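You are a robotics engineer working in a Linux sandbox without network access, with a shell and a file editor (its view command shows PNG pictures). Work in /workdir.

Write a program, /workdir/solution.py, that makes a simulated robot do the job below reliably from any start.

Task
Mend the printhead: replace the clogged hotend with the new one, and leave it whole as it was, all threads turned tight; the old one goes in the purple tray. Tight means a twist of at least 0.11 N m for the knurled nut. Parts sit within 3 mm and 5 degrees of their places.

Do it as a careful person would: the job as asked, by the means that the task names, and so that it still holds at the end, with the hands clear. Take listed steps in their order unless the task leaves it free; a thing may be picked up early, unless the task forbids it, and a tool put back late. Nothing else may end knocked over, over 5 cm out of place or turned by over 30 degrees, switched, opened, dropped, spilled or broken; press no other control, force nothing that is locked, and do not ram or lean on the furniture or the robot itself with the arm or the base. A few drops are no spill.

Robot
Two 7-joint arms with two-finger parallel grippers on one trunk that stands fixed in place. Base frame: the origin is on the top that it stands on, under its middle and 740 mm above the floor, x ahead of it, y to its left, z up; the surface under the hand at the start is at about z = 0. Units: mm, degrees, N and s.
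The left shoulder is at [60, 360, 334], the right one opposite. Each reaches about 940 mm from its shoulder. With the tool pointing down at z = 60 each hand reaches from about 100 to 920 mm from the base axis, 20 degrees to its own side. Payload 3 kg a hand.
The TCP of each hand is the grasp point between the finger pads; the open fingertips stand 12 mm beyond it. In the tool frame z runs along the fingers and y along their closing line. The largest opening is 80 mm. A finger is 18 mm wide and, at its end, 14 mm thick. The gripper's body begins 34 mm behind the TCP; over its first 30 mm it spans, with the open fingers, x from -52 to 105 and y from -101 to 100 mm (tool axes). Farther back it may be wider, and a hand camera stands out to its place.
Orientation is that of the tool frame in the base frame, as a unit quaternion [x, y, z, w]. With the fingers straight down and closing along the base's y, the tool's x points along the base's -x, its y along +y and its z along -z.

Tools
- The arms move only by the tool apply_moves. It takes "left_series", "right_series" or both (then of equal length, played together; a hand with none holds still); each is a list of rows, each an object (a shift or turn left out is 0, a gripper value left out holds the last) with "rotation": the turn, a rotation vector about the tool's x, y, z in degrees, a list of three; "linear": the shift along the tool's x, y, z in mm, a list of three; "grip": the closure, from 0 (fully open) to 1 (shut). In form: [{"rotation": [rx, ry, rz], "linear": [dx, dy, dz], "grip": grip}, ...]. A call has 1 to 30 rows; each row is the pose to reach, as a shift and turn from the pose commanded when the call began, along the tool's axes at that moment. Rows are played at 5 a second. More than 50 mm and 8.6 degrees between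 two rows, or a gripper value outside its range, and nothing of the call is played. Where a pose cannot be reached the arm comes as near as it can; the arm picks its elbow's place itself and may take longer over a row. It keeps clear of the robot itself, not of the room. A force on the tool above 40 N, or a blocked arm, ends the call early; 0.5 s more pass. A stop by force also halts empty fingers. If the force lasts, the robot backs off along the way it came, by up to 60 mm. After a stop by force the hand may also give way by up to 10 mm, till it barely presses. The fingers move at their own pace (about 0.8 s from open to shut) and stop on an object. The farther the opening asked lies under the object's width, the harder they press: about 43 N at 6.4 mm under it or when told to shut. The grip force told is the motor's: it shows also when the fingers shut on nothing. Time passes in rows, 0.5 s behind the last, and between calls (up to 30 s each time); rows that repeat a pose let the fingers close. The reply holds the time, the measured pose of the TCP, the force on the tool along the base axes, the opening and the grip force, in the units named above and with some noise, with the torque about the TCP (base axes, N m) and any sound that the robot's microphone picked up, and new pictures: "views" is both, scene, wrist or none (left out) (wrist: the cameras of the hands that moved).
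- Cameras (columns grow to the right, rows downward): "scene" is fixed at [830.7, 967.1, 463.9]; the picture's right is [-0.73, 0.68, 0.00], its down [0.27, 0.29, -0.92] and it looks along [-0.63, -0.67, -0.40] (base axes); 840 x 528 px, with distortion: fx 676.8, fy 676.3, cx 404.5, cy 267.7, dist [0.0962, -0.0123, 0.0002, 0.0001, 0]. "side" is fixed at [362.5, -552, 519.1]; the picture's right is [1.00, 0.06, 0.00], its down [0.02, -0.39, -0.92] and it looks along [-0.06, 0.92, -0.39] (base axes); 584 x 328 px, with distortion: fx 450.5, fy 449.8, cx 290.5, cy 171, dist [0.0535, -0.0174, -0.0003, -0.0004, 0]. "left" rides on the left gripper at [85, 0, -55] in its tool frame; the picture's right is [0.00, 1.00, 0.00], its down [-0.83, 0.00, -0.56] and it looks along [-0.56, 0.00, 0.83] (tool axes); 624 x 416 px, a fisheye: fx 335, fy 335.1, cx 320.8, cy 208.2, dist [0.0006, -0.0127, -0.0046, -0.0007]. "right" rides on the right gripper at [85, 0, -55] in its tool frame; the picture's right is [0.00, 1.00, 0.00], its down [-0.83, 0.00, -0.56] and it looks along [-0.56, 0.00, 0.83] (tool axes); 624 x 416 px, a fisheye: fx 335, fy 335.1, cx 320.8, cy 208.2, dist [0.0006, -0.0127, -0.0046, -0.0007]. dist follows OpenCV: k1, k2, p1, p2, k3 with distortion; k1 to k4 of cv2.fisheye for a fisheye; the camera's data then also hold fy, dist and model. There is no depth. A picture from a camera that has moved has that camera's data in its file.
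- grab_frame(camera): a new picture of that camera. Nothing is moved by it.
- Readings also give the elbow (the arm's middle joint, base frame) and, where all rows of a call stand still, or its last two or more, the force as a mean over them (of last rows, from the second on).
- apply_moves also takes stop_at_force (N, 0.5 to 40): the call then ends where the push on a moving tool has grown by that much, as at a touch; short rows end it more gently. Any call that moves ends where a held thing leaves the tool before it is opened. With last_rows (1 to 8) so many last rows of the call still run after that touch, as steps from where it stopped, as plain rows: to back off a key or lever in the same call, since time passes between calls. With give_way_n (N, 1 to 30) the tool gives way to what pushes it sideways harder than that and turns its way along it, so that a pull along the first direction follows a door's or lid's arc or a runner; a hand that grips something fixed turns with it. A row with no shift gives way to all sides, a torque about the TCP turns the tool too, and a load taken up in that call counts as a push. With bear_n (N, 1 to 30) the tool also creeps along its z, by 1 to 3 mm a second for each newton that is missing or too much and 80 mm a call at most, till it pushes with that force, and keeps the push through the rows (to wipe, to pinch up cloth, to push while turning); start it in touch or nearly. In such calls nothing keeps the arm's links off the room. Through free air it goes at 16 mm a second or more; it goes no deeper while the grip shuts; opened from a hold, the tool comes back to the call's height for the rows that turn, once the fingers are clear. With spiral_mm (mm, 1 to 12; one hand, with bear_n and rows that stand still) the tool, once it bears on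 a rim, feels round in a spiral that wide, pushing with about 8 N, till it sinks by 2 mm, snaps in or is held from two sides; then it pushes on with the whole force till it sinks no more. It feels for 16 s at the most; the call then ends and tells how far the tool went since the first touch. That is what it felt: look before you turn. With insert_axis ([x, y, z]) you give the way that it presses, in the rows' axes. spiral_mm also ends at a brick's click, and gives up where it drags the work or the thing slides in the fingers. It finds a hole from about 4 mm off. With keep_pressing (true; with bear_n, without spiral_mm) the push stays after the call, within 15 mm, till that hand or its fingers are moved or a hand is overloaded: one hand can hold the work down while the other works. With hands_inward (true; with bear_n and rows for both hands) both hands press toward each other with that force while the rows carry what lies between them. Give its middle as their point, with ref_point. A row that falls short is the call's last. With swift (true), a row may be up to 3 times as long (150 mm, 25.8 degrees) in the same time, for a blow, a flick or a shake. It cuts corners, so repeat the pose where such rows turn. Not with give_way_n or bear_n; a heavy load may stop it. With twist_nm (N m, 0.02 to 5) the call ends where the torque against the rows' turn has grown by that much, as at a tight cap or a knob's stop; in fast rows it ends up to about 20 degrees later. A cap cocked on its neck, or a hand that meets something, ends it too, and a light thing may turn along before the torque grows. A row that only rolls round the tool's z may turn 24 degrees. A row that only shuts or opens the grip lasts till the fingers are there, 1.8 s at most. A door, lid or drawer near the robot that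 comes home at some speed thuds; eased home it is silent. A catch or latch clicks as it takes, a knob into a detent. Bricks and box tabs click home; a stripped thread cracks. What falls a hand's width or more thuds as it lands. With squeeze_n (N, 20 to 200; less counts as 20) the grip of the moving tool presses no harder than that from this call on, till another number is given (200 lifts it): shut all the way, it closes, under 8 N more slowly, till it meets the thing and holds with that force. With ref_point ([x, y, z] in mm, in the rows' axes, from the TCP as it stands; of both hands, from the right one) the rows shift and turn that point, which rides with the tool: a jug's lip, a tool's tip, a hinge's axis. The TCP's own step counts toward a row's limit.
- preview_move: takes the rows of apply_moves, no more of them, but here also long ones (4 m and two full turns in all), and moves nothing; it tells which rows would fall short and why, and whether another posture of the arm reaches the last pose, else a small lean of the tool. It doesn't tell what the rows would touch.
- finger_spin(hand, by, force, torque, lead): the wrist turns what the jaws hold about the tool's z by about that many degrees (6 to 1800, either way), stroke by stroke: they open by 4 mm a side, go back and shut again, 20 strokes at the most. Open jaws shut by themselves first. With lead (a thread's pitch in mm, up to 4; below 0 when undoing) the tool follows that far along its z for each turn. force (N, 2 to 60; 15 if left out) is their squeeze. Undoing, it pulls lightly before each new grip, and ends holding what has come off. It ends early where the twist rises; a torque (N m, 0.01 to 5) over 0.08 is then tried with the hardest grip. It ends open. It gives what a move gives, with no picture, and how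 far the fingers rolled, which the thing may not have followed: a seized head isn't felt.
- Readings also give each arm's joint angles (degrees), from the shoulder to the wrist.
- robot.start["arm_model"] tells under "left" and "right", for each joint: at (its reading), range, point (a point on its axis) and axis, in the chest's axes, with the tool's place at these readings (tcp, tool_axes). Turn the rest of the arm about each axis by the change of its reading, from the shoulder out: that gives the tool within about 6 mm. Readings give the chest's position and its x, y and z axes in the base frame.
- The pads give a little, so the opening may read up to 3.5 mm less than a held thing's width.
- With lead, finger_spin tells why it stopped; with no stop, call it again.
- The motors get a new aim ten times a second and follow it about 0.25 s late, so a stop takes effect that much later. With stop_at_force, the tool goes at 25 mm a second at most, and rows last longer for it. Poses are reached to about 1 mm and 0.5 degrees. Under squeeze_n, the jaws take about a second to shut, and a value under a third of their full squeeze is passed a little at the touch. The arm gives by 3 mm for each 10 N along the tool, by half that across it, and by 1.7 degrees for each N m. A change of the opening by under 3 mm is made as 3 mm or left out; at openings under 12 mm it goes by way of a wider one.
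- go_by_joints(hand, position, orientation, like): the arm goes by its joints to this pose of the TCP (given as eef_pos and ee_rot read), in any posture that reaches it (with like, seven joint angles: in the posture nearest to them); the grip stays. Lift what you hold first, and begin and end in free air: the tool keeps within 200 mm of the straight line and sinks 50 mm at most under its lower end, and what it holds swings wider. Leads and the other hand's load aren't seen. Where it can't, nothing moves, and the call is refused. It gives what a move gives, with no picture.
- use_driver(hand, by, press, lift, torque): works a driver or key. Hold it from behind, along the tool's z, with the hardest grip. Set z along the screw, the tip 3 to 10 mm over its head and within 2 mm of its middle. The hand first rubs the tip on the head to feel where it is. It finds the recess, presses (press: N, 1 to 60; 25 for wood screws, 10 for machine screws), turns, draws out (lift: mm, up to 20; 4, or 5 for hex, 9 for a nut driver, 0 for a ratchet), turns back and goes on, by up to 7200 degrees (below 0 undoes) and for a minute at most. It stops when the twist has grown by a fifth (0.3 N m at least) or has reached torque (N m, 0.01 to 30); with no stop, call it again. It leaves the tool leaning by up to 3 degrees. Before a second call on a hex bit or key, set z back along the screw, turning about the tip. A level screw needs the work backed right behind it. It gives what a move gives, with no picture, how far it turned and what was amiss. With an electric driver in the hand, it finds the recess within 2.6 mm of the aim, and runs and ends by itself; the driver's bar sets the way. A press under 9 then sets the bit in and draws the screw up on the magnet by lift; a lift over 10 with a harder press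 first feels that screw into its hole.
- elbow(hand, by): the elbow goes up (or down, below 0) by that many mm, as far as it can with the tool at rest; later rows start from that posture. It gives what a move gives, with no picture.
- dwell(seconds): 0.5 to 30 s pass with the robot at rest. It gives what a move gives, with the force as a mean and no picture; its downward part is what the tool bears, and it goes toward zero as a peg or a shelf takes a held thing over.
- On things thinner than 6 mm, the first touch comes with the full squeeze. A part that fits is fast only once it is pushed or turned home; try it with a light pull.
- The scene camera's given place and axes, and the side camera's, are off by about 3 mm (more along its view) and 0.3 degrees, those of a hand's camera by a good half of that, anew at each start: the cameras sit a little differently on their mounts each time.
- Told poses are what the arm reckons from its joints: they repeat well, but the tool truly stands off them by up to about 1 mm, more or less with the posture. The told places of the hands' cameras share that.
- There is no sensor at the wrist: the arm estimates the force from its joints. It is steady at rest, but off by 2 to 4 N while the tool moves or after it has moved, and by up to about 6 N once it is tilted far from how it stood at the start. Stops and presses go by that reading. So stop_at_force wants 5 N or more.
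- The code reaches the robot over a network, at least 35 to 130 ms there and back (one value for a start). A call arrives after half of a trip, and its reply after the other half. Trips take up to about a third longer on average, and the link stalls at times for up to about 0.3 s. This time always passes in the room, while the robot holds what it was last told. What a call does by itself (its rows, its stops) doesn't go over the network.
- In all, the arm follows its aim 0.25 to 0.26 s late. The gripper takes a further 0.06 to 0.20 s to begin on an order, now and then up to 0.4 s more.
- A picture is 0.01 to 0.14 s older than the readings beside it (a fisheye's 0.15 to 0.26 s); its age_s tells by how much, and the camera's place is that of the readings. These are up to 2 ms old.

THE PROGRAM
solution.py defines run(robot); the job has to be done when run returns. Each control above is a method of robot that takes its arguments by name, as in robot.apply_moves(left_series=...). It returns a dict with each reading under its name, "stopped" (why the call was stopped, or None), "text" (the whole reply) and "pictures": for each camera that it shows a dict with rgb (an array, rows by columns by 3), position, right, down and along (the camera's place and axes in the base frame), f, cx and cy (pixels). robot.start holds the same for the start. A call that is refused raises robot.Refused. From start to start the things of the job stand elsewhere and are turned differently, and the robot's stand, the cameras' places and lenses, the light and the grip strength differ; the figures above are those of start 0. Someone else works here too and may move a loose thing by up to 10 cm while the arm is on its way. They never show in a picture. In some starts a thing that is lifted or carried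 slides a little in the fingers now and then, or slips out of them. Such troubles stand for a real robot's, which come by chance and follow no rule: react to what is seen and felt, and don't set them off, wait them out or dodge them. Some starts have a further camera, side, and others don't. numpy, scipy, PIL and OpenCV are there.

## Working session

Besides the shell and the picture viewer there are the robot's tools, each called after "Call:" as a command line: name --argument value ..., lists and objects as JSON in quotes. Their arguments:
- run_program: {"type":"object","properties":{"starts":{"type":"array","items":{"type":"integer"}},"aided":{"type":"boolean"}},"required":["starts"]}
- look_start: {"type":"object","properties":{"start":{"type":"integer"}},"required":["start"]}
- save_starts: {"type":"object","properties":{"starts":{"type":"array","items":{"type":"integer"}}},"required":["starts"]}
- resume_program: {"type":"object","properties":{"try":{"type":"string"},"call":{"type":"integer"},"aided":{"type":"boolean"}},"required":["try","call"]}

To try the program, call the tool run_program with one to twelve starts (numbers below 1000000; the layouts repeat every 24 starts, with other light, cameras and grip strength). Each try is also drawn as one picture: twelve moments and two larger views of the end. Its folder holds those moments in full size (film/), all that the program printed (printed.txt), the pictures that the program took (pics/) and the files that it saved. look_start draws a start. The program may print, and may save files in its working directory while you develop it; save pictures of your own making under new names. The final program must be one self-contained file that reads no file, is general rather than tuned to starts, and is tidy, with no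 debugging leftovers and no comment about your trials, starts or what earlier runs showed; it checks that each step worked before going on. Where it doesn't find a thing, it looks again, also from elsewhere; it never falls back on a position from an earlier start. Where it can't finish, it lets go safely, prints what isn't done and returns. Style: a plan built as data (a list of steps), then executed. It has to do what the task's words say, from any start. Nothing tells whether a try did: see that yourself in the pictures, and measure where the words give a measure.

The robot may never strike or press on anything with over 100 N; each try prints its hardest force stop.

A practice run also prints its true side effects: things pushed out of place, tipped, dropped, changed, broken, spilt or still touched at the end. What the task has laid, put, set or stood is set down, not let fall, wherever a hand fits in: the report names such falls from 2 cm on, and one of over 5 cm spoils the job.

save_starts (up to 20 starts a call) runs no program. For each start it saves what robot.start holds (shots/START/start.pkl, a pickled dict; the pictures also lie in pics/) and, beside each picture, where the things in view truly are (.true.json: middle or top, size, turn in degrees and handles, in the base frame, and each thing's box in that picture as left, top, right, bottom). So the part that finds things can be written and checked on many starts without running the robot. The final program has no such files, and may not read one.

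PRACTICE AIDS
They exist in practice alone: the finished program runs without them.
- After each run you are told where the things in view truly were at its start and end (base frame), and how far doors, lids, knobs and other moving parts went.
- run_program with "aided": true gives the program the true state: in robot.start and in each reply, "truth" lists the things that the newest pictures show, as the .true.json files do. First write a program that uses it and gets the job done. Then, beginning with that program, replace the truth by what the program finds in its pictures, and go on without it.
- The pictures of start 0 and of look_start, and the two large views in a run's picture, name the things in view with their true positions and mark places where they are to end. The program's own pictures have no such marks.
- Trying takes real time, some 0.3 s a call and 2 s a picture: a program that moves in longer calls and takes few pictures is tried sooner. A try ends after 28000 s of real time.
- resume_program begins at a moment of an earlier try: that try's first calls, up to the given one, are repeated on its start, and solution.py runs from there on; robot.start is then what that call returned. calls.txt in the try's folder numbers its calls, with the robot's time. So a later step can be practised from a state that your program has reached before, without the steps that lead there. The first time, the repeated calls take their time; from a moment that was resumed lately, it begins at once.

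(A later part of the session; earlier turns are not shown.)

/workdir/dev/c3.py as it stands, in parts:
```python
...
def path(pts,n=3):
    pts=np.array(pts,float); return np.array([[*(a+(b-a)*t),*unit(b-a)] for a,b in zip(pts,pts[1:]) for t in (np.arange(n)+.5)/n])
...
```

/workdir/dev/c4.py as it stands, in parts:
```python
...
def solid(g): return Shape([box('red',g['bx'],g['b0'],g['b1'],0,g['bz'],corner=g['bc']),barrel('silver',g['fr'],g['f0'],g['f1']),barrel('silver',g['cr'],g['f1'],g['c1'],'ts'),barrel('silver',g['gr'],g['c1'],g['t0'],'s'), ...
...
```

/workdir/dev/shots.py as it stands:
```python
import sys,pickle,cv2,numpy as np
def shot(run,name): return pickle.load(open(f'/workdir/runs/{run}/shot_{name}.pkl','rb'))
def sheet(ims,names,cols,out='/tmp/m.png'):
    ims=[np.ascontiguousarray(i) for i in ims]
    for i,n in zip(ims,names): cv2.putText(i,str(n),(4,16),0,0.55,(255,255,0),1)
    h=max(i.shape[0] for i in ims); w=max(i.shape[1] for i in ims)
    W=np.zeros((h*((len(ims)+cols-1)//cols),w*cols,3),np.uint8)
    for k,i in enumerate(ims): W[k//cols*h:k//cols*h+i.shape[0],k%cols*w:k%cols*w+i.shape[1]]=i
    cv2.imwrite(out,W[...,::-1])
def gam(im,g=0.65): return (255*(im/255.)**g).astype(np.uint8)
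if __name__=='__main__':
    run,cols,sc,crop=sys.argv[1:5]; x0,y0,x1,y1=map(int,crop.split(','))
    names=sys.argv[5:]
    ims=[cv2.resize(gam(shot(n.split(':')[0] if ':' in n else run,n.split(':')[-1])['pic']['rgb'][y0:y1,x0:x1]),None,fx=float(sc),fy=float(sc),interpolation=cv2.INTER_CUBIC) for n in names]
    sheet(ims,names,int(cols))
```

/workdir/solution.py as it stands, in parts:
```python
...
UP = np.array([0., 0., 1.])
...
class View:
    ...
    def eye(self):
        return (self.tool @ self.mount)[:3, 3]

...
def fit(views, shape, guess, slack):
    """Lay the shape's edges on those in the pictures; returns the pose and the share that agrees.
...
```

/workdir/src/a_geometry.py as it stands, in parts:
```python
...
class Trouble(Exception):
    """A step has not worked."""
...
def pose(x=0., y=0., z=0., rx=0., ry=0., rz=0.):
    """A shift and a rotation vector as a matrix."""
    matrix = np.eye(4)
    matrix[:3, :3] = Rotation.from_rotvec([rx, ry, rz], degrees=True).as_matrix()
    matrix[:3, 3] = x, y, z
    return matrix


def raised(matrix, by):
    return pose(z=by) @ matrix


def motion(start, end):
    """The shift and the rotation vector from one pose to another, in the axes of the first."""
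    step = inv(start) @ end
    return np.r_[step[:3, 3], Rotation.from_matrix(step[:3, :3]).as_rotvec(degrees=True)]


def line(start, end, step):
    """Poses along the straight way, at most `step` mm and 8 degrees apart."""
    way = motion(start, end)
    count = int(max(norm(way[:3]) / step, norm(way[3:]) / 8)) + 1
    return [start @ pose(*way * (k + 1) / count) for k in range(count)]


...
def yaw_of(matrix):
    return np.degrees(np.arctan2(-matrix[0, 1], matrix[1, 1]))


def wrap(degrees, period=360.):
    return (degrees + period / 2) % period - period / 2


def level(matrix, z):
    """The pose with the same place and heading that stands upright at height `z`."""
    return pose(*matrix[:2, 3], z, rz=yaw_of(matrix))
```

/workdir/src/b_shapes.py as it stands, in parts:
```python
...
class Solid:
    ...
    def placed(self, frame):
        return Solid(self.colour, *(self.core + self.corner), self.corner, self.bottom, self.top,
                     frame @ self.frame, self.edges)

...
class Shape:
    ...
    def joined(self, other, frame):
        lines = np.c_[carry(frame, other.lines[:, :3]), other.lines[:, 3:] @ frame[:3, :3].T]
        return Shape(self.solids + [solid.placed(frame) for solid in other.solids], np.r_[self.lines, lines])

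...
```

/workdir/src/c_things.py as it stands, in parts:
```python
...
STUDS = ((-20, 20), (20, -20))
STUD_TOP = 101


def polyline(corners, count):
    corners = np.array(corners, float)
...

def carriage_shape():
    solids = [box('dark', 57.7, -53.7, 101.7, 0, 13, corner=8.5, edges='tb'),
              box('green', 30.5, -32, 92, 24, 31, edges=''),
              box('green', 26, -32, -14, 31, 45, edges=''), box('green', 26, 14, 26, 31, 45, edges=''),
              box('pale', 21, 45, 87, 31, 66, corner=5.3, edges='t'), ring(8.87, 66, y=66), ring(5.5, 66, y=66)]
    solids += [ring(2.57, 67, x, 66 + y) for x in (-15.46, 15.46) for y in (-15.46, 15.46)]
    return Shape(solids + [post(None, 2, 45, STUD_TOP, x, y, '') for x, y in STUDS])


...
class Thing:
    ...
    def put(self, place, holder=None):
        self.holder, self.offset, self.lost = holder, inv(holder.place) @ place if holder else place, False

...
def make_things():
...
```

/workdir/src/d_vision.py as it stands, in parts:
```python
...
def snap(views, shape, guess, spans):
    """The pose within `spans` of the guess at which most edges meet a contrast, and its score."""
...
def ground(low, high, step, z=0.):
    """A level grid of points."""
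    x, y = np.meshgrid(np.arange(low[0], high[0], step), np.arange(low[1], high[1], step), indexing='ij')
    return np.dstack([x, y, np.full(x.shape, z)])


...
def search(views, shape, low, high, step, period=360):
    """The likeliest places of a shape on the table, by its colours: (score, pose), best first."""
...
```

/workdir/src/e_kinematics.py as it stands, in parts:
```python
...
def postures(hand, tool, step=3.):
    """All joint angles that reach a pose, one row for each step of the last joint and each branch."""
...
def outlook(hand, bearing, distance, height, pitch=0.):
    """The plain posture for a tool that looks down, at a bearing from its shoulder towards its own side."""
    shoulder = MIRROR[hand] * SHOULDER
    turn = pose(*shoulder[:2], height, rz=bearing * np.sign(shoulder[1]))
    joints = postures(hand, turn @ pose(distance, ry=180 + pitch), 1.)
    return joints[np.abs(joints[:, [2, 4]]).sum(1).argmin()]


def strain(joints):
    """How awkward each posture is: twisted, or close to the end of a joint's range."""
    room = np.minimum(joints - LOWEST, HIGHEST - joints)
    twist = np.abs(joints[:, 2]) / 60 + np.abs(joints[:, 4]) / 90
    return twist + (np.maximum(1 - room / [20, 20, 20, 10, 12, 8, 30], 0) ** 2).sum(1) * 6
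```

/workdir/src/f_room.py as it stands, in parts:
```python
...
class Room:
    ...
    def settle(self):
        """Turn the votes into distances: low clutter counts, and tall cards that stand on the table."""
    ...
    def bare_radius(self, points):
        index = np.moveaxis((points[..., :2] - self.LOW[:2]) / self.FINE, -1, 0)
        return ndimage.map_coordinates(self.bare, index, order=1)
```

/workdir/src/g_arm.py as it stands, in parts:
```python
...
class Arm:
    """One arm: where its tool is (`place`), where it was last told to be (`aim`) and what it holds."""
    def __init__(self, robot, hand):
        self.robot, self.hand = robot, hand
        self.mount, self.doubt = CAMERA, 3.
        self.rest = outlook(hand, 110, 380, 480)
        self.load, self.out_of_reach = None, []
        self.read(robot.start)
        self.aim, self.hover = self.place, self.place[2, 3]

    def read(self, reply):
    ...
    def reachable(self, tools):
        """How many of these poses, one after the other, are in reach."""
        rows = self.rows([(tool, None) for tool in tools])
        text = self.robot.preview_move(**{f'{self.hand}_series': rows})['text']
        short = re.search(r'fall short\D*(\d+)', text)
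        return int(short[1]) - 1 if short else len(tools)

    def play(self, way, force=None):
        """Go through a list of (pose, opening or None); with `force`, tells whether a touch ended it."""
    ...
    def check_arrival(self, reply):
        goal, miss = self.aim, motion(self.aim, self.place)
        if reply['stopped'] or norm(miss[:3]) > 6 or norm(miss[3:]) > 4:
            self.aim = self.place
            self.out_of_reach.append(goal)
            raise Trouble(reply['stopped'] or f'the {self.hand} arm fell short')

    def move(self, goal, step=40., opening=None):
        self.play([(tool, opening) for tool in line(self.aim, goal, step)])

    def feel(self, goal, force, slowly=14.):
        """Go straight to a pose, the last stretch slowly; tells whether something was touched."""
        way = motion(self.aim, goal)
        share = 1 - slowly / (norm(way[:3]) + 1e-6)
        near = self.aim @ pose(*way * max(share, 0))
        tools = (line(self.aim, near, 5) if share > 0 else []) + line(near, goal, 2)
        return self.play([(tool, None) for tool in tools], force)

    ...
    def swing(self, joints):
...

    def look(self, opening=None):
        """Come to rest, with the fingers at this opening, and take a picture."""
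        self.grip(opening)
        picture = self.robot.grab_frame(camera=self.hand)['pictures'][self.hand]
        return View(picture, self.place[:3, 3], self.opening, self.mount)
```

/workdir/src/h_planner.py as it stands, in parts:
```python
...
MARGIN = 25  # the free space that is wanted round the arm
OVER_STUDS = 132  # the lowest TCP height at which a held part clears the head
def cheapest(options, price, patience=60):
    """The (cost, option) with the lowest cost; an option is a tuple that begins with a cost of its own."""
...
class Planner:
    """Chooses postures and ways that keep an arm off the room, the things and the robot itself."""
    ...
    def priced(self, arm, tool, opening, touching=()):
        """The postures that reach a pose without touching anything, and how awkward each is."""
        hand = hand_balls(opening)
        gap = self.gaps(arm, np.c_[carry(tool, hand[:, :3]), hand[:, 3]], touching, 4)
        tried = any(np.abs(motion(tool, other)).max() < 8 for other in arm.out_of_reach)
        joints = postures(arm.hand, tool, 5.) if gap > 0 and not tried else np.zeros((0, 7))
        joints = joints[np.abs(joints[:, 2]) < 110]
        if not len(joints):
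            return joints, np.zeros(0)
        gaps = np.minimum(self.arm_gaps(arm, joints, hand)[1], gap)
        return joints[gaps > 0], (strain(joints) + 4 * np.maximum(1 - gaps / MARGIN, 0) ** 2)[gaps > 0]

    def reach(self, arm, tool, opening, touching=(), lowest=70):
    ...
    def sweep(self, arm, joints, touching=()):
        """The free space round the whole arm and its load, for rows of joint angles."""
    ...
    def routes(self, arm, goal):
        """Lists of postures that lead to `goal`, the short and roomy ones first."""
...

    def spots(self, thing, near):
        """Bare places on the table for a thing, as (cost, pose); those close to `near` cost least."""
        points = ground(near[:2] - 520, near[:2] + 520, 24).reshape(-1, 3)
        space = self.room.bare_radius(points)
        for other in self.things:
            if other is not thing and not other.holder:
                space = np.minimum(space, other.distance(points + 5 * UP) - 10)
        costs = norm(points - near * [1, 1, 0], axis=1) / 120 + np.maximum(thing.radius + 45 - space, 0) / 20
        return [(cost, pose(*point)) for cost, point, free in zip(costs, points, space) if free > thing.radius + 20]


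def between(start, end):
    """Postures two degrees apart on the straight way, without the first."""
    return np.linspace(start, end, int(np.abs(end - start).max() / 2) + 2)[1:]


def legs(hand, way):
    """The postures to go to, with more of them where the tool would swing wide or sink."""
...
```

```bash
cd /workdir && python3 - <<'E'
s=open('src/g_arm.py').read()
s=s.replace("self.load, self.out_of_reach = None, []","self.load, self.awkward = None, []")
s=s.replace('''        goal, miss = self.aim, motion(self.aim, self.place)
        if reply['stopped'] or norm(miss[:3]) > 6 or norm(miss[3:]) > 4:
            self.aim = self.place
            self.out_of_reach.append(goal)
''','''        miss = motion(self.aim, self.place)
        if reply['stopped'] or norm(miss[:3]) > 6 or norm(miss[3:]) > 4:
            self.aim = self.place
            self.awkward.append(self.joints)
''')
s=s.replace('''    def look(self''','''    def tighten(self, torque):
        """Let the wrist turn what is between the fingers; tells whether the twist rose to `torque`."""
        reply = self.robot.finger_spin(hand=self.hand, by=240, force=20, torque=torque, lead=PITCH)
        self.read(reply)
        self.aim = self.place
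        return 'rose to the torque' in reply['text']

    def look(self''')
open('src/g_arm.py','w').write(s)
s=open('src/c_things.py').read()
s=s.replace("STUD_TOP = 101\n","STUD_TOP = 101\nPITCH = .7\nTHREAD = 4.3  # how far a nut rises till it is free\n")
open('src/c_things.py','w').write(s)
s=open('src/h_planner.py').read()
s=s.replace('''        tried = any(np.abs(motion(tool, other)).max() < 8 for other in arm.out_of_reach)
        joints = postures(arm.hand, tool, 5.) if gap > 0 and not tried else np.zeros((0, 7))
''','''        joints = postures(arm.hand, tool, 5.) if gap > 0 else np.zeros((0, 7))
''')
s=s.replace('''        return joints[gaps > 0], (strain(joints) + 4 * np.maximum(1 - gaps / MARGIN, 0) ** 2)[gaps > 0]
''','''        failures = sum(np.abs(joints - tried).max(1) < 20 for tried in arm.awkward)
        costs = strain(joints) + 4 * np.maximum(1 - gaps / MARGIN, 0) ** 2 + 4 * failures
        return joints[gaps > 0], costs[gaps > 0]
''')
a=s.index("    def spots("); b=s.index("def between")
s=s[:a]+'''    def spots(self, thing, near, arms):
        """Bare places on the table for a thing, as (cost, pose): near a point, and handy for these arms."""
        points = ground(near[:2] - 600, near[:2] + 600, 24).reshape(-1, 3)
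        space = self.room.bare_radius(points)
        for other in self.things:
            if other is not thing and not (other.holder or other.lost):
                space = np.minimum(space, other.distance(points + 5 * UP) - 10)
        costs = norm(points[:, :2] - near[:2], axis=1) / 120 + np.maximum(thing.radius + 45 - space, 0) / 20
        for arm in arms:
            away = norm((points - MIRROR[arm.hand] * SHOULDER)[:, :2], axis=1)
            costs += np.maximum(np.abs(away - 540) - 200, 0) / 30
            space[np.abs(away - 500) > 290] = 0
        return [(cost, pose(*point)) for cost, point, free in zip(costs, points, space) if free > thing.radius + 20]

    def viewpoints(self, arm, target):
        """Postures that look down on the surroundings of a point, from different sides; the best first."""
        found = []
        for yaw in range(0, 360, 60):
            options = [(abs(lean) / 20, pose(*target[:2], rz=yaw) @ pose(ry=180 + lean) @ pose(42, 0, -230))
                       for lean in (0, -15, 15, -30, 30)]
            cost, option = cheapest(options, lambda tool: self.priced(arm, tool, 80)[1].min(initial=np.inf))
            if option:
                joints, costs = self.priced(arm, option[1], 80)
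                found.append((cost, joints[costs.argmin()]))
        return sorted(found, key=lambda pair: pair[0])


'''+s[b:]
open('src/h_planner.py','w').write(s)
E
cat > src/i_eyes.py <<'E'
# ------------------------------------------------------------------------------ finding things

RECOGNISED = .36  # the least agreement between a shape's edges and a picture
COLOURED = .4  # the least agreement between a shape's colours and the pictures


class Eyes:
    """Keeps what is known about the things' places in line with the pictures."""

    def __init__(self, things):
        self.things, self.head = list(things.values()), things['carriage']
        self.table, self.false_leads = 0., []

    def whole(self, thing):
        """A thing's shape, with all that sits on it."""
        shape = thing.shape
        for part in self.things:
            if part.holder is thing:
                shape = shape.joined(part.shape, part.offset)
        return shape

    def match(self, view, thing, guess, spans, slack, shape=None):
        """Lay a thing on a picture, within `spans` of a guess: (how well it agrees, its pose)."""
        hand = view.blinds
        view.blinds = hand + [(other.shape, other.place) for other in self.things
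                              if other not in (thing, thing.holder) and not other.lost
                              and not (shape and other.holder is thing) and norm((other.place - guess)[:2, 3]) < 200]
        turnable = np.array([1, 1, 1, 1, 1, thing.period > 0])
        place, score = snap([view], shape or thing.shape, guess, turnable * spans)
        place, share = fit([view], shape or thing.shape, place, turnable * slack)
        view.blinds = hand
        return min(score, share), place

    def sightings(self, views, thing, middle, span):
        """Places within `span` of a point where the table shows a thing's colours, the likeliest first."""
        step = np.clip(max(thing.radius / 12, span / 200), 2, 6)
        found = search(views, self.whole(thing), middle[:2] - span, middle[:2] + span, step, thing.period)
        taken = [other for other in self.things if other is not thing and not (other.holder or other.lost)]
        return [level(place, self.table) for score, place in found if score > COLOURED
                and all(other.distance(place[:3, 3] + 5 * UP) > 3 for other in taken)
                and all(lead is not thing or norm((there - place)[:2, 3]) > 15 for lead, there in self.false_leads)]

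    def spot(self, views, thing, middle, span):
        """Find a thing roughly, from afar; tells whether it was seen."""
        places = self.sightings(views, thing, middle, span)
        if places:
            thing.put(places[0])
        return bool(places)

    def locate(self, view, thing, doubt):
        """Find a thing exactly, on the table right below; `doubt` is how far the camera may be off in height."""
        def trial(guess):
            return self.match(view, thing, guess, (5, 5, 0, 0, 0, 8), (2, 2, doubt, 0, 0, 2), self.whole(thing))

        known = level(thing.place, self.table)
        trials = [trial(known)]
        if trials[0][0] < .7:
            turns = (0, 90) if thing.period == 180 else (0,)
            trials += [trial(place @ pose(rz=turn))
                       for place in self.sightings([view], thing, known[:3, 3], 150) for turn in turns]
        quality, place = max(trials, key=lambda pair: pair[0])
        if quality < RECOGNISED:
            thing.lost = True
            self.false_leads.append((thing, known))
            raise Trouble(f'the {thing.name} is not where it was')
        turn = wrap(yaw_of(place) - yaw_of(known), thing.period) if thing.period else 0
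        thing.put(pose(*place[:3, 3], rz=yaw_of(known) + turn))

    def follow_head(self, view):
        """Take note of the small shifts that the head makes when it is worked on."""
        before = self.head.place
        quality, place = self.match(view, self.head, before, (3, 3, 0, 0, 0, 2), (1.5, 1.5, 0, 0, 0, 1.5))
        if quality > 1.4 * RECOGNISED:
            self.head.put(place)
        else:
            self.locate(view, self.head, 0)
        if np.abs(motion(before, self.head.place)).max() > 8:
            raise Trouble('the head has moved')

    def follow_load(self, view, thing):
        """Measure how a thing sits in the fingers."""
        if thing.period:
            trials = [((0, 3, 3, 0, 0, 0), (.5, 2, 2, 2, 0, 1)), ((0, 8, 8, 16, 0, 0), (.5, 2, 2, 3, 0, 1))]
        else:
            trials = [((0, 2, 0, 0, 0, 0), (.5, 1, .2, 0, 0, 0)), ((0, 4, 4, 20, 0, 0), (.5, 1, 1, 3, 0, 0))]
        near, wide = (self.match(view, thing, thing.place, spans, slack) for spans, slack in trials)
        quality, place = wide if wide[0] > near[0] + .1 else near
        if quality > RECOGNISED:
            thing.put(place, thing.holder)
        return quality > RECOGNISED

    def follow_part(self, view, thing):
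        """Measure how a part sits on the head; tells whether it was seen there."""
        if 'hotend' in thing.name:
            spans, slack = (1.5, 4, 6, 0, 0, 0), (1, 2, 1.5, 2, 0, 2)
        else:
            spans, slack = (0, 0, 8, 0, 0, 0), np.array([.5, .5, 2, 1, 1, .5]) * [1, 1, 1, *[thing.period > 0] * 3]
        quality, place = self.match(view, thing, self.head.place @ raised(thing.seat, 3), spans, slack)
        if quality > RECOGNISED:
            thing.put(place, self.head)
        return quality > RECOGNISED

    def calibrate(self, arm, views, places):
        """From views of the head at several rolls, and where each put it: the camera's place, and the head's."""
        known = np.vstack([np.c_[np.eye(3), -(view.tool @ view.mount)[:3, :3]] / .3 for view in views])
        seen = np.hstack([place[:3, 3] for place in places]) / .3
        prior = np.diag([0, 0, 1 / .7, 1 / 2.5, 1 / 2.5, 1 / 2.5])
        head, shift = np.linalg.lstsq(np.r_[known, prior], np.r_[seen, np.zeros(6)], rcond=None)[0].reshape(2, 3)
        for view in views:
            view.mount = view.mount @ pose(*shift)
        slack = 2, 2, .6, 0, 0, 2, 1.5, 1.5, 2, .2, .2, .2
        place, share = fit(views, self.whole(self.head), pose(*head, rz=yaw_of(places[0])), slack)
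        if share < 1.4 * RECOGNISED:
            raise Trouble('the views of the head do not agree')
        self.head.put(place)
        arm.mount, arm.doubt, self.table = views[0].mount, .5, place[2, 3]


E
cat > src/j_job.py <<'E'
# ------------------------------------------------------------------------------------- the job

# A way to take a thing: the tool's pose on it, after the thing has been turned by `skew` about its z.
Hold = namedtuple('Hold', 'cost arm grasp skew')

# Hand, bearing, distance and pitch of the views that cover the table.
SURVEY = (('left', 45, 470, 35), ('right', 25, 520, 25), ('right', -15, 620, 25), ('right', -55, 450, 40),
          ('left', 0, 560, 25), ('left', -50, 450, 40))
PALM_ON_STUD = 71  # a TCP height on the head that the palm lets it reach everywhere
BEARABLE = 14  # the highest cost at which a thing is still handled without setting it down in between


class Mover:
    """Takes the hands to the things, and the things to their places on the table."""

    def __init__(self, robot):
        self.robot, self.things = robot, make_things()
        self.head, self.tray = self.things['carriage'], self.things['tray']
        self.arms = [Arm(robot, 'left'), Arm(robot, 'right')]
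        self.planner, self.eyes = Planner(list(self.things.values()), self.arms), Eyes(self.things)

    def travel(self, arm, goal):
        """Take an arm to a posture; the other one makes room first."""
        for other in self.arms:
            if other is not arm and goal is not arm.rest and np.abs(other.joints - other.rest).max() > 40:
                self.travel(other, other.rest)
        arm.rise()
        for refusals in range(5):
            try:
                for joints in next(itertools.islice(self.planner.routes(arm, goal), refusals, None)):
                    arm.swing(joints)
                return
            except self.robot.Refused:
                continue
            except StopIteration:
                break
        arm.awkward.append(goal)
        raise Trouble(f'the {arm.hand} arm finds no way')

    def touched(self, thing, tool):
        """What the hand may come close to when it takes or leaves a thing at this pose."""
        return [thing] + [other for other in (self.head, self.tray)
                          if other.distance(tool[:3, 3] * [1, 1, 0] + 5 * UP) < -15]

    def reach(self, arm, thing, tool):
        touching = self.touched(thing, tool)
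        return self.planner.reach(arm, tool, thing.width + 12, touching, OVER_STUDS if self.head in touching else 70)

    def approach(self, arm, thing, tool):
        """Bring a hand over the pose at which it is to take or leave a thing."""
        above = raised(tool, arm.aim[2, 3] - tool[2, 3])
        reach = self.reach(arm, thing, tool)
        if reach.joints is None:
            raise Trouble(f'the {arm.hand} hand does not get at the {thing.name}')
        if np.abs(motion(arm.aim, above)).max() > 12 or np.abs(arm.joints - reach.joints).max() > 45:
            self.travel(arm, reach.joints)
        way = line(arm.aim, tool, 40)
        if arm.reachable(way) < len(way):
            arm.awkward.append(reach.joints)
            raise Trouble(f'the {arm.hand} hand does not get down to the {thing.name}')

    def survey(self):
        """Pictures of the whole table, from high up."""
        views = []
        for arm in self.arms:
            arm.rise()
            if self.planner.room.field is None:
                arm.move(raised(arm.aim, 420 - arm.aim[2, 3]))
            else:
                self.travel(arm, arm.rest)
        for (hand, bearing, distance, pitch), after in zip(SURVEY, SURVEY[1:] + (('',),)):
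            arm = self.arms[hand == 'right']
            arm.swing(outlook(hand, bearing, distance, 430, pitch))
            views.append(arm.look())
            if bearing < 0 and after[0] != hand:
                self.travel_high(arm)
        return views

    @staticmethod
    def travel_high(arm):
        for joints in legs(arm.hand, [arm.joints, arm.rest]):
            arm.swing(joints)

    def find(self, thing):
        """Look for a thing round the place where it was, from several sides, and then all over the table."""
        middle, views = thing.place[:3, 3], []
        options = [(cost + arm.doubt, arm, joints) for arm in self.arms if not arm.load
                   for cost, joints in self.planner.viewpoints(arm, middle)]
        for _, arm, joints in sorted(options, key=lambda option: option[0])[:3]:
            self.travel(arm, joints)
            views.append(arm.look(80))
            if self.eyes.spot(views, thing, middle, 260):
                return
        if not self.eyes.spot(self.survey(), thing, np.array([400, 0]), 800):
            self.eyes.false_leads.clear()
            raise Trouble(f'the {thing.name} is nowhere to be seen')

    def holds(self, thing, arms, square=False):
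        """The ways in which these arms may take a thing; `square` ones also serve on the head."""
        turns, leans, skews = (0, 180), (0,), (0,)
        if not thing.period:
            turns, skews = (0,), range(0, 360, 30)
        elif 'hotend' in thing.name and not square:
            leans, skews = (0, -15, 15, -30, 30, -50, 50), (0, -20, 20, -40, 40)
        return [Hold(turn / 200 + abs(lean) / 10 + abs(skew) / 10 * (thing.period > 0), arm, thing.grasp(turn, lean), skew)
                for arm in arms for turn in turns for lean in leans for skew in skews]

    def best_hold(self, thing, place, holds):
        return cheapest(holds, lambda arm, grasp, skew: self.reach(arm, thing, place @ pose(rz=skew) @ grasp).cost)

    def visit(self, thing, holds, limit=np.inf):
        """Bring a hand close over a thing on the table and see where it lies; returns the hold, if any is in reach."""
        for _ in range(4):
            if thing.lost:
                self.find(thing)
            expected = thing.place
            cost, hold = self.best_hold(thing, expected, holds)
            if cost >= limit:
                return None
            tool = expected @ pose(rz=hold.skew) @ hold.grasp
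            self.approach(hold.arm, thing, tool)
            hold.arm.move(raised(tool, 38), opening=thing.width + 16)
            self.eyes.locate(hold.arm.look(), thing, hold.arm.doubt)
            if np.abs(motion(expected, thing.place)).max() < 4:
                return hold
        raise Trouble(f'the {thing.name} does not keep still')

    def straddle(self, arm, thing, tool, lowest=0.):
        """Go down with the open fingers on both sides of a thing, at least to `lowest` if not to the pose."""
        arm.move(raised(tool, arm.aim[2, 3] - tool[2, 3]))
        if arm.feel(tool, 9) and arm.aim[2, 3] > max(tool[2, 3] + 3, lowest):
            raise Trouble(f'the fingers do not get round the {thing.name}')

    def close_on(self, arm, thing, place):
        """Grip a thing, which thereby comes to lie at `place`."""
        arm.grip(thing.width - (4 if thing.period else 3))
        if arm.squeeze < 6 or abs(arm.opening - thing.width + 1) > 3:
            arm.grip(thing.width + 10)
            raise Trouble(f'the fingers have not got the {thing.name}')
        thing.put(place, arm)
        arm.load = thing

    def let_go(self, thing, holder=None):
        arm, thing.holder.load = thing.holder, None
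        thing.put(thing.place if holder else level(thing.place, self.eyes.table), holder)
        arm.grip(thing.width + 9)

    def pick(self, thing, holds, limit=np.inf):
        """Take a thing from the table with one of these holds; tells whether any was in reach."""
        hold = self.visit(thing, holds, limit)
        if hold:
            place = thing.place @ pose(rz=hold.skew)
            self.straddle(hold.arm, thing, place @ hold.grasp)
            self.close_on(hold.arm, thing, place)
            hold.arm.rise()
        return bool(hold)

    def lower(self, thing, place):
        """Lower the held thing until it rests at a place."""
        arm, tool = thing.holder, place @ inv(thing.offset)
        arm.move(raised(tool, arm.aim[2, 3] - tool[2, 3]))
        arm.move(raised(tool, min(32, arm.aim[2, 3] - tool[2, 3])))
        if arm.feel(raised(tool, -.5), 8) and arm.aim[2, 3] > tool[2, 3] + 12:
            raise Trouble(f'something is under the {thing.name}')

    def set_down(self, thing, holds=()):
        """Put the held thing on a bare spot of the table, where one of these `holds` can take it again."""
        arm, grasp = thing.holder, inv(thing.offset)

        def price(place):
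            cost = self.reach(arm, thing, place @ grasp).cost
            return cost + self.best_hold(thing, place, holds)[0] - least if holds and cost < np.inf else cost

        least = min([hold.cost for hold in holds], default=0)
        takers = [hold.arm for hold in holds if hold.cost == least][:1]
        options = [(cost + abs(wrap(turn)) / 300, level(spot @ pose(rz=yaw_of(thing.place) + turn), self.eyes.table))
                   for cost, spot in self.planner.spots(thing, self.head.place[:3, 3], {arm, *takers})
                   for turn in range(0, 360, 45)]
        option = cheapest(options, price)[1]
        if option is None:
            raise Trouble(f'there is no room for the {thing.name} on the table')
        self.approach(arm, thing, option[1] @ grasp)
        self.lower(thing, option[1])
        self.let_go(thing)
        arm.move(raised(arm.aim, 38))
        self.eyes.locate(arm.look(), thing, arm.doubt)

    def bring(self, thing, places, holds):
        """Carry a thing over one of these places, setting it down on the way if its hold has to change."""
        def best_place(arm, grasp):
            return cheapest([(0, place) for place in places], lambda place: self.reach(arm, thing, place @ grasp).cost)

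        if thing.holder not in self.arms or best_place(thing.holder, inv(thing.offset))[0] > BEARABLE:
            costs = {(hold.arm, hold.grasp.tobytes()): hold for hold in holds}
            costs = {key: best_place(hold.arm, hold.grasp)[0] for key, hold in costs.items()}
            holds = [hold._replace(cost=hold.cost + costs[hold.arm, hold.grasp.tobytes()]) for hold in holds]
            if thing.holder in self.arms or not self.pick(thing, holds, BEARABLE):
                if thing.holder not in self.arms and not self.pick(thing, self.holds(thing, self.arms)):
                    raise Trouble(f'no hand gets at the {thing.name}')
                self.set_down(thing, holds)
                if not self.pick(thing, holds):
                    raise Trouble(f'no hand can take the {thing.name} to its place')
        option = best_place(thing.holder, inv(thing.offset))[1]
        if option is None:
            self.set_down(thing)
            raise Trouble(f'the {thing.name} cannot be brought to its place')
        self.approach(thing.holder, thing, option[1] @ inv(thing.offset))
        return option[1]


E
cat > src/k_steps.py <<'E'
class Job(Mover):
    """The steps of the repair. Each can be begun again, from whatever state a trouble has left."""

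    def __init__(self, robot):
        super().__init__(robot)
        self.worker, self.attempt = None, 0

    # ---- getting ready

    def look_round(self, _):
        """Find the head, the tray and the new hotend, and what else stands on the table."""
        views = self.survey()
        loose = [self.head, self.tray, self.things['new hotend']]
        for part in self.things.values():
            if part not in loose:
                part.holder, part.offset = self.head, part.seat
        for thing in loose:
            if not self.eyes.spot(views, thing, np.array([400, 0]), 800):
                raise Trouble(f'the {thing.name} is nowhere to be seen')
        for part in self.things.values():
            part.lost = False
        solids = [solid.placed(thing.place) for thing in loose for solid in thing.bulk.solids]
        for view in views:
            self.planner.room.add(view, solids)
        self.planner.room.settle()

    def measure_head(self, head):
        """Choose the hand for the work on the head, and measure the head and that hand's camera."""
        if head.lost:
            self.find(head)
        clamp, hotend = self.things['clamp'], self.things['old hotend']
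        costs = [sum(self.best_hold(part, part.place, self.holds(part, [arm], True))[0] for part in (clamp, hotend))
                 for arm in self.arms]
        arm = self.worker = self.arms[int(np.argmin(costs))]
        views, places, turns = [], [], []
        for _ in range(4):
            tools = {turn: head.place @ pose(z=OVER_STUDS, rz=turn - 90) @ pose(ry=180) for turn in range(0, 360, 30)}
            options = [(abs(wrap(turn)) / 180 + sum(max(110 - abs(wrap(turn - other)), 0) / 8 for other in turns), turn)
                       for turn in tools if turn not in turns]
            option = cheapest(options, lambda turn: self.reach(arm, head, tools[turn]).cost)[1]
            if option:
                self.travel(arm, self.reach(arm, head, tools[option[1]]).joints)
                views.append(arm.look(60))
                self.eyes.locate(views[-1], head, 3)
                places.append(head.place)
                turns.append(option[1])
        if len(views) < 2:
            raise Trouble('no hand gets at the head')
        self.eyes.calibrate(arm, views, places)

    # ---- work on the head

    def over(self, thing, skew=0.):
        """Bring the open hand over a part on the head and look; returns the tool's pose on the part."""
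        if self.head.lost:
            self.find(self.head)
        hold = self.best_hold(thing, thing.place, self.holds(thing, [self.worker], True))[1]
        if hold is None:
            raise Trouble(f'the hand does not get at the {thing.name}')
        grasp = pose(rz=hold.skew + skew) @ hold.grasp
        self.approach(self.worker, thing, thing.place @ grasp)
        tool = thing.place @ grasp
        self.worker.move(raised(tool, self.eyes.table + OVER_STUDS - tool[2, 3]))
        self.eyes.follow_head(self.worker.look(thing.width + (8 if thing.width < 30 else 12)))
        return level(thing.place, thing.place[2, 3]) @ grasp

    def pull_off(self, thing):
        """Take a part straight up from the head."""
        skew = (3.5, 5, 2)[self.attempt % 3] if 'hotend' in thing.name else 0
        arm, tool = self.worker, self.over(thing, skew)
        self.straddle(arm, thing, tool, self.eyes.table + PALM_ON_STUD)
        self.close_on(arm, thing, thing.place @ pose(rz=skew))
        if arm.feel(raised(arm.aim, min(self.eyes.table + STUD_TOP + 3 - thing.place[2, 3], 60)), 16, 0):
            self.let_go(thing, self.head)
            raise Trouble(f'the {thing.name} is stuck on the head')
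        arm.rise()

    def aligned(self, thing, z, nudge=(0, 0)):
        """The upright pose of the tool that holds a part over its seat, with its underside at height `z`."""
        arm = thing.holder
        seat = self.head.place @ pose(*thing.seat[:2, 3] + nudge, z)
        tool = level(arm.aim, 0) @ pose(ry=180)
        if thing.period:
            tool = pose(rz=yaw_of(seat) - yaw_of(tool @ thing.offset)) @ tool
        return pose(*(seat - tool @ thing.offset)[:3, 3]) @ tool

    def thread_on(self, thing, depth):
        """Bring a part to the head and lower it over the studs, until its underside is at `depth`."""
        if self.head.lost:
            self.find(self.head)
        seats = [self.head.place @ thing.seat @ pose(rz=turn) for turn in ((0,) if thing.period else range(0, 360, 30))]
        self.bring(thing, seats, self.holds(thing, [self.worker], True))
        arm, entry = self.worker, max(STUD_TOP - 12, depth)
        for nudge in ((0, 0), (0, 0), (0, 1), (0, -1), (1, 0), (-1, 0)):
            arm.move(self.aligned(thing, STUD_TOP + 10), 10)
            view = arm.look()
            seen = self.eyes.follow_load(view, thing)
            self.eyes.follow_head(view)
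            tilt = np.degrees(np.arccos(min(thing.place[2, 2], 1)))
            if not seen or tilt > 3 or abs(thing.offset[2, 3] - thing.grip[1]) > 4:
                self.set_down(thing)
                raise Trouble(f'the {thing.name} sits askew in the fingers')
            arm.move(self.aligned(thing, STUD_TOP + 3, nudge), 4)
            arm.feel(self.aligned(thing, entry, nudge), 12)
            if thing.place[2, 3] - self.eyes.table < entry + 2.5:
                break
        else:
            raise Trouble(f'the {thing.name} does not go over the studs')
        if entry > depth:
            goal = self.aligned(thing, depth, nudge)
            arm.feel(goal, 12)
            if arm.aim[2, 3] > max(goal[2, 3] + 2.5, self.eyes.table + PALM_ON_STUD):
                raise Trouble(f'the {thing.name} does not go down')

    def seated(self, thing):
        """Look whether a part sits in its place on the head."""
        arm = self.worker
        arm.move(raised(arm.aim, self.eyes.table + OVER_STUDS - 7 - arm.aim[2, 3]))
        for shift in (0, 20):
            arm.move(arm.aim @ pose(shift))
            view = arm.look(max(thing.width + 9, 40))
            self.eyes.follow_head(view)
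            if self.eyes.follow_part(view, thing):
                miss = motion(thing.seat, thing.offset)
                return norm(miss[:3]) < 2.8 and norm(miss[3:5]) < 4
        return False

    # ---- nuts

    def roll_range(self):
        """How far the hand can roll from where it is, both ways; rolling up tightens."""
        arm, ends = self.worker, []
        for way in (-1, 1):
            rolls, sense = way * np.arange(12, 265, 12), way * MIRROR[arm.hand][1]
            joints = arm.joints + np.outer(sense * np.abs(rolls), np.eye(7)[6])
            free = (sense * (joints[:, 6] + 45) < 132) & (self.planner.sweep(arm, joints, [self.head]) > 8)
            tools = [arm.aim @ pose(rz=roll) for roll in rolls[:np.cumprod(free).sum()]]
            ends.append(12 * way * arm.reachable(tools) if tools else 0)
        if ends[1] - ends[0] < 48:
            arm.awkward.append(arm.joints)
            raise Trouble('the hand has no room to turn')
        return ends

    def strokes(self, nut, way):
        """Turn a nut, stroke by stroke; after each, with the nut still gripped, yields its height over its seat."""
        arm, (start, end) = self.worker, self.roll_range()[::way]
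        axis, roll = arm.aim, 0
        while True:
            back, forth = (np.linspace(a, b, int(np.ceil(abs(b - a) / 24)) + 1) for a, b in ((roll, start), (start, end)))
            height = (nut.offset - nut.seat)[2, 3]
            grip = nut.width - (5 if height < .3 else 3)
            arm.play([(axis @ pose(rz=angle), nut.width + 7) for angle in back]
                     + [(axis @ pose(z=(angle - start) * PITCH / 360, rz=angle), grip) for angle in forth])
            if arm.squeeze < 6:
                raise Trouble(f'the fingers have not got the {nut.name}')
            rise = (start - end) * PITCH / 360
            axis, roll, nut.offset = raised(axis, rise), end, raised(nut.offset, rise)
            yield height + rise

    def comes_off(self, nut):
        """Pull lightly at the gripped nut; if it comes off, the hand keeps it."""
        arm, before = self.worker, self.worker.aim
        place = level(before, nut.place[2, 3]) @ pose(rz=90)
        if arm.feel(raised(before, 10), 7, 10):
            arm.move(before)
            return False
        nut.put(arm.place @ inv(before) @ place, arm)
        arm.load = nut
        return True

    # ---- the steps

    def undo(self, nut):
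        if nut.holder is self.head:
            self.straddle(self.worker, nut, self.over(nut))
            for height in self.strokes(nut, -1):
                if height > THREAD and self.comes_off(nut):
                    break
                if height > THREAD + 2:
                    nut.offset = raised(nut.offset, -2)
                    raise Trouble(f'the {nut.name} does not come off')
        self.put_aside(nut)

    def take_off(self, thing):
        if thing.holder is self.head:
            self.pull_off(thing)
        self.put_aside(thing)

    def put_aside(self, thing):
        if thing.holder:
            self.set_down(thing)
        else:
            self.visit(thing, self.holds(thing, self.arms))

    def discard(self, thing):
        if thing.holder is self.head:
            self.pull_off(thing)
        if self.tray.lost:
            self.find(self.tray)
        expected = self.tray.place
        places = [expected @ pose(z=4, rz=turn) for turn in range(0, 360, 30)]
        place = self.bring(thing, places, self.holds(thing, self.arms))
        arm = thing.holder
        self.eyes.locate(arm.look(), self.tray, arm.doubt)
        shift = (self.tray.place - expected)[:3, 3]
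        if norm(shift) > 20:
            raise Trouble('the tray has moved')
        self.lower(thing, pose(*shift[:2]) @ place)
        self.let_go(thing, self.tray)
        arm.move(raised(arm.aim, 38))
        if self.eyes.match(arm.look(), thing, thing.place, (8, 8, 0, 0, 0, 12), (2, 2, 3, 0, 0, 2))[0] < .7 * RECOGNISED:
            thing.put(level(thing.place, 0))
            thing.lost = True
            raise Trouble(f'the {thing.name} is not in the tray')

    def put_on(self, thing):
        if thing.holder is self.head:
            self.pull_off(thing)
        self.thread_on(thing, thing.seat[2, 3])
        self.let_go(thing, self.head)
        thing.offset = thing.seat
        if not self.seated(thing):
            raise Trouble(f'the {thing.name} does not sit in its place')

    def fasten(self, nut):
        arm = self.worker
        if nut.holder is not self.head:
            self.thread_on(nut, nut.seat[2, 3] + THREAD)
            self.let_go(nut, self.head)
            nut.offset = raised(nut.seat, THREAD)
            tool = level(arm.aim, 0) @ pose(ry=180)
            arm.move(pose(*(nut.place - tool)[:3, 3] + nut.grip[1] * UP) @ tool)
        else:
            self.straddle(arm, nut, self.over(nut))
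        caught = False
        for height in self.strokes(nut, 1):
            if not caught and height < THREAD - 1:
                if self.comes_off(nut):
                    raise Trouble(f'the {nut.name} has not caught the thread')
                caught = True
            if height < -.9:
                break
        nut.offset = nut.seat
        arm.grip(nut.width + 7)
        tight = any(arm.tighten(TIGHT) for _ in range(3))
        if not (self.seated(nut) and tight):
            nut.offset = raised(nut.seat, max((nut.offset - nut.seat)[2, 3], 0))
            raise Trouble(f'the {nut.name} is not tight')

    def withdraw(self, _):
        for arm in self.arms:
            if np.abs(arm.joints - arm.rest).max() > 40:
                self.travel(arm, arm.rest)

    # ---- troubles

    def back_off(self):
        """After a trouble: open an empty hand a little, and go up."""
        for arm in self.arms:
            if not arm.load and arm.squeeze > 4:
                arm.grip(min(arm.opening + 9, 80))
            arm.rise()

    def give_up(self):
        """Leave everything at rest, with the hands clear."""
        for action in [self.back_off] + [lambda arm=arm: arm.load and self.set_down(arm.load) for arm in self.arms]:
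            try:
                action()
            except (Trouble, self.robot.Refused) as trouble:
                print(trouble)


TIGHT = .14  # N m, with a margin over the 0.11 that is asked for
ATTEMPTS = 6

PLAN = [
    (Job.look_round, 'carriage', 'find the things'),
    (Job.measure_head, 'carriage', 'measure the head'),
    (Job.undo, 'front nut', 'undo the front nut'),
    (Job.undo, 'rear nut', 'undo the rear nut'),
    (Job.take_off, 'grille', 'take off the grille'),
    (Job.take_off, 'fan', 'take off the fan'),
    (Job.take_off, 'shroud', 'take off the shroud'),
    (Job.take_off, 'duct', 'take off the cooling duct'),
    (Job.take_off, 'clamp', 'take off the neck clamp'),
    (Job.discard, 'old hotend', 'put the clogged hotend in the purple tray'),
    (Job.put_on, 'new hotend', 'put in the new hotend'),
    (Job.put_on, 'clamp', 'put on the neck clamp'),
    (Job.put_on, 'duct', 'put on the cooling duct'),
    (Job.put_on, 'shroud', 'put on the shroud'),
    (Job.put_on, 'fan', 'put on the fan'),
    (Job.put_on, 'grille', 'put on the grille'),
    (Job.fasten, 'rear nut', 'turn the rear nut tight'),
    (Job.fasten, 'front nut', 'turn the front nut tight'),
    (Job.withdraw, 'carriage', 'take the hands away'),
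]


def perform(job, step, name, words):
    """Do one step of the plan, beginning it again after a trouble; tells whether it is done."""
    for job.attempt in range(ATTEMPTS):
        try:
            if job.attempt:
                job.back_off()
            step(job, job.things[name])
            return True
        except (Trouble, job.robot.Refused) as trouble:
            print(f'Trying to {words}: {trouble}')
    return False


def run(robot):
    job = Job(robot)
    for number, step in enumerate(PLAN):
        if not perform(job, *step):
            job.give_up()
            print('Not done:', '; '.join(words for _, _, words in PLAN[number:]))
            return
    print('The printhead is mended.')
E
python3 -c "
import sys; sys.path.insert(0,'dev')
from lib import *"; cat src/*.py | wc -l
```

```text
1581
```

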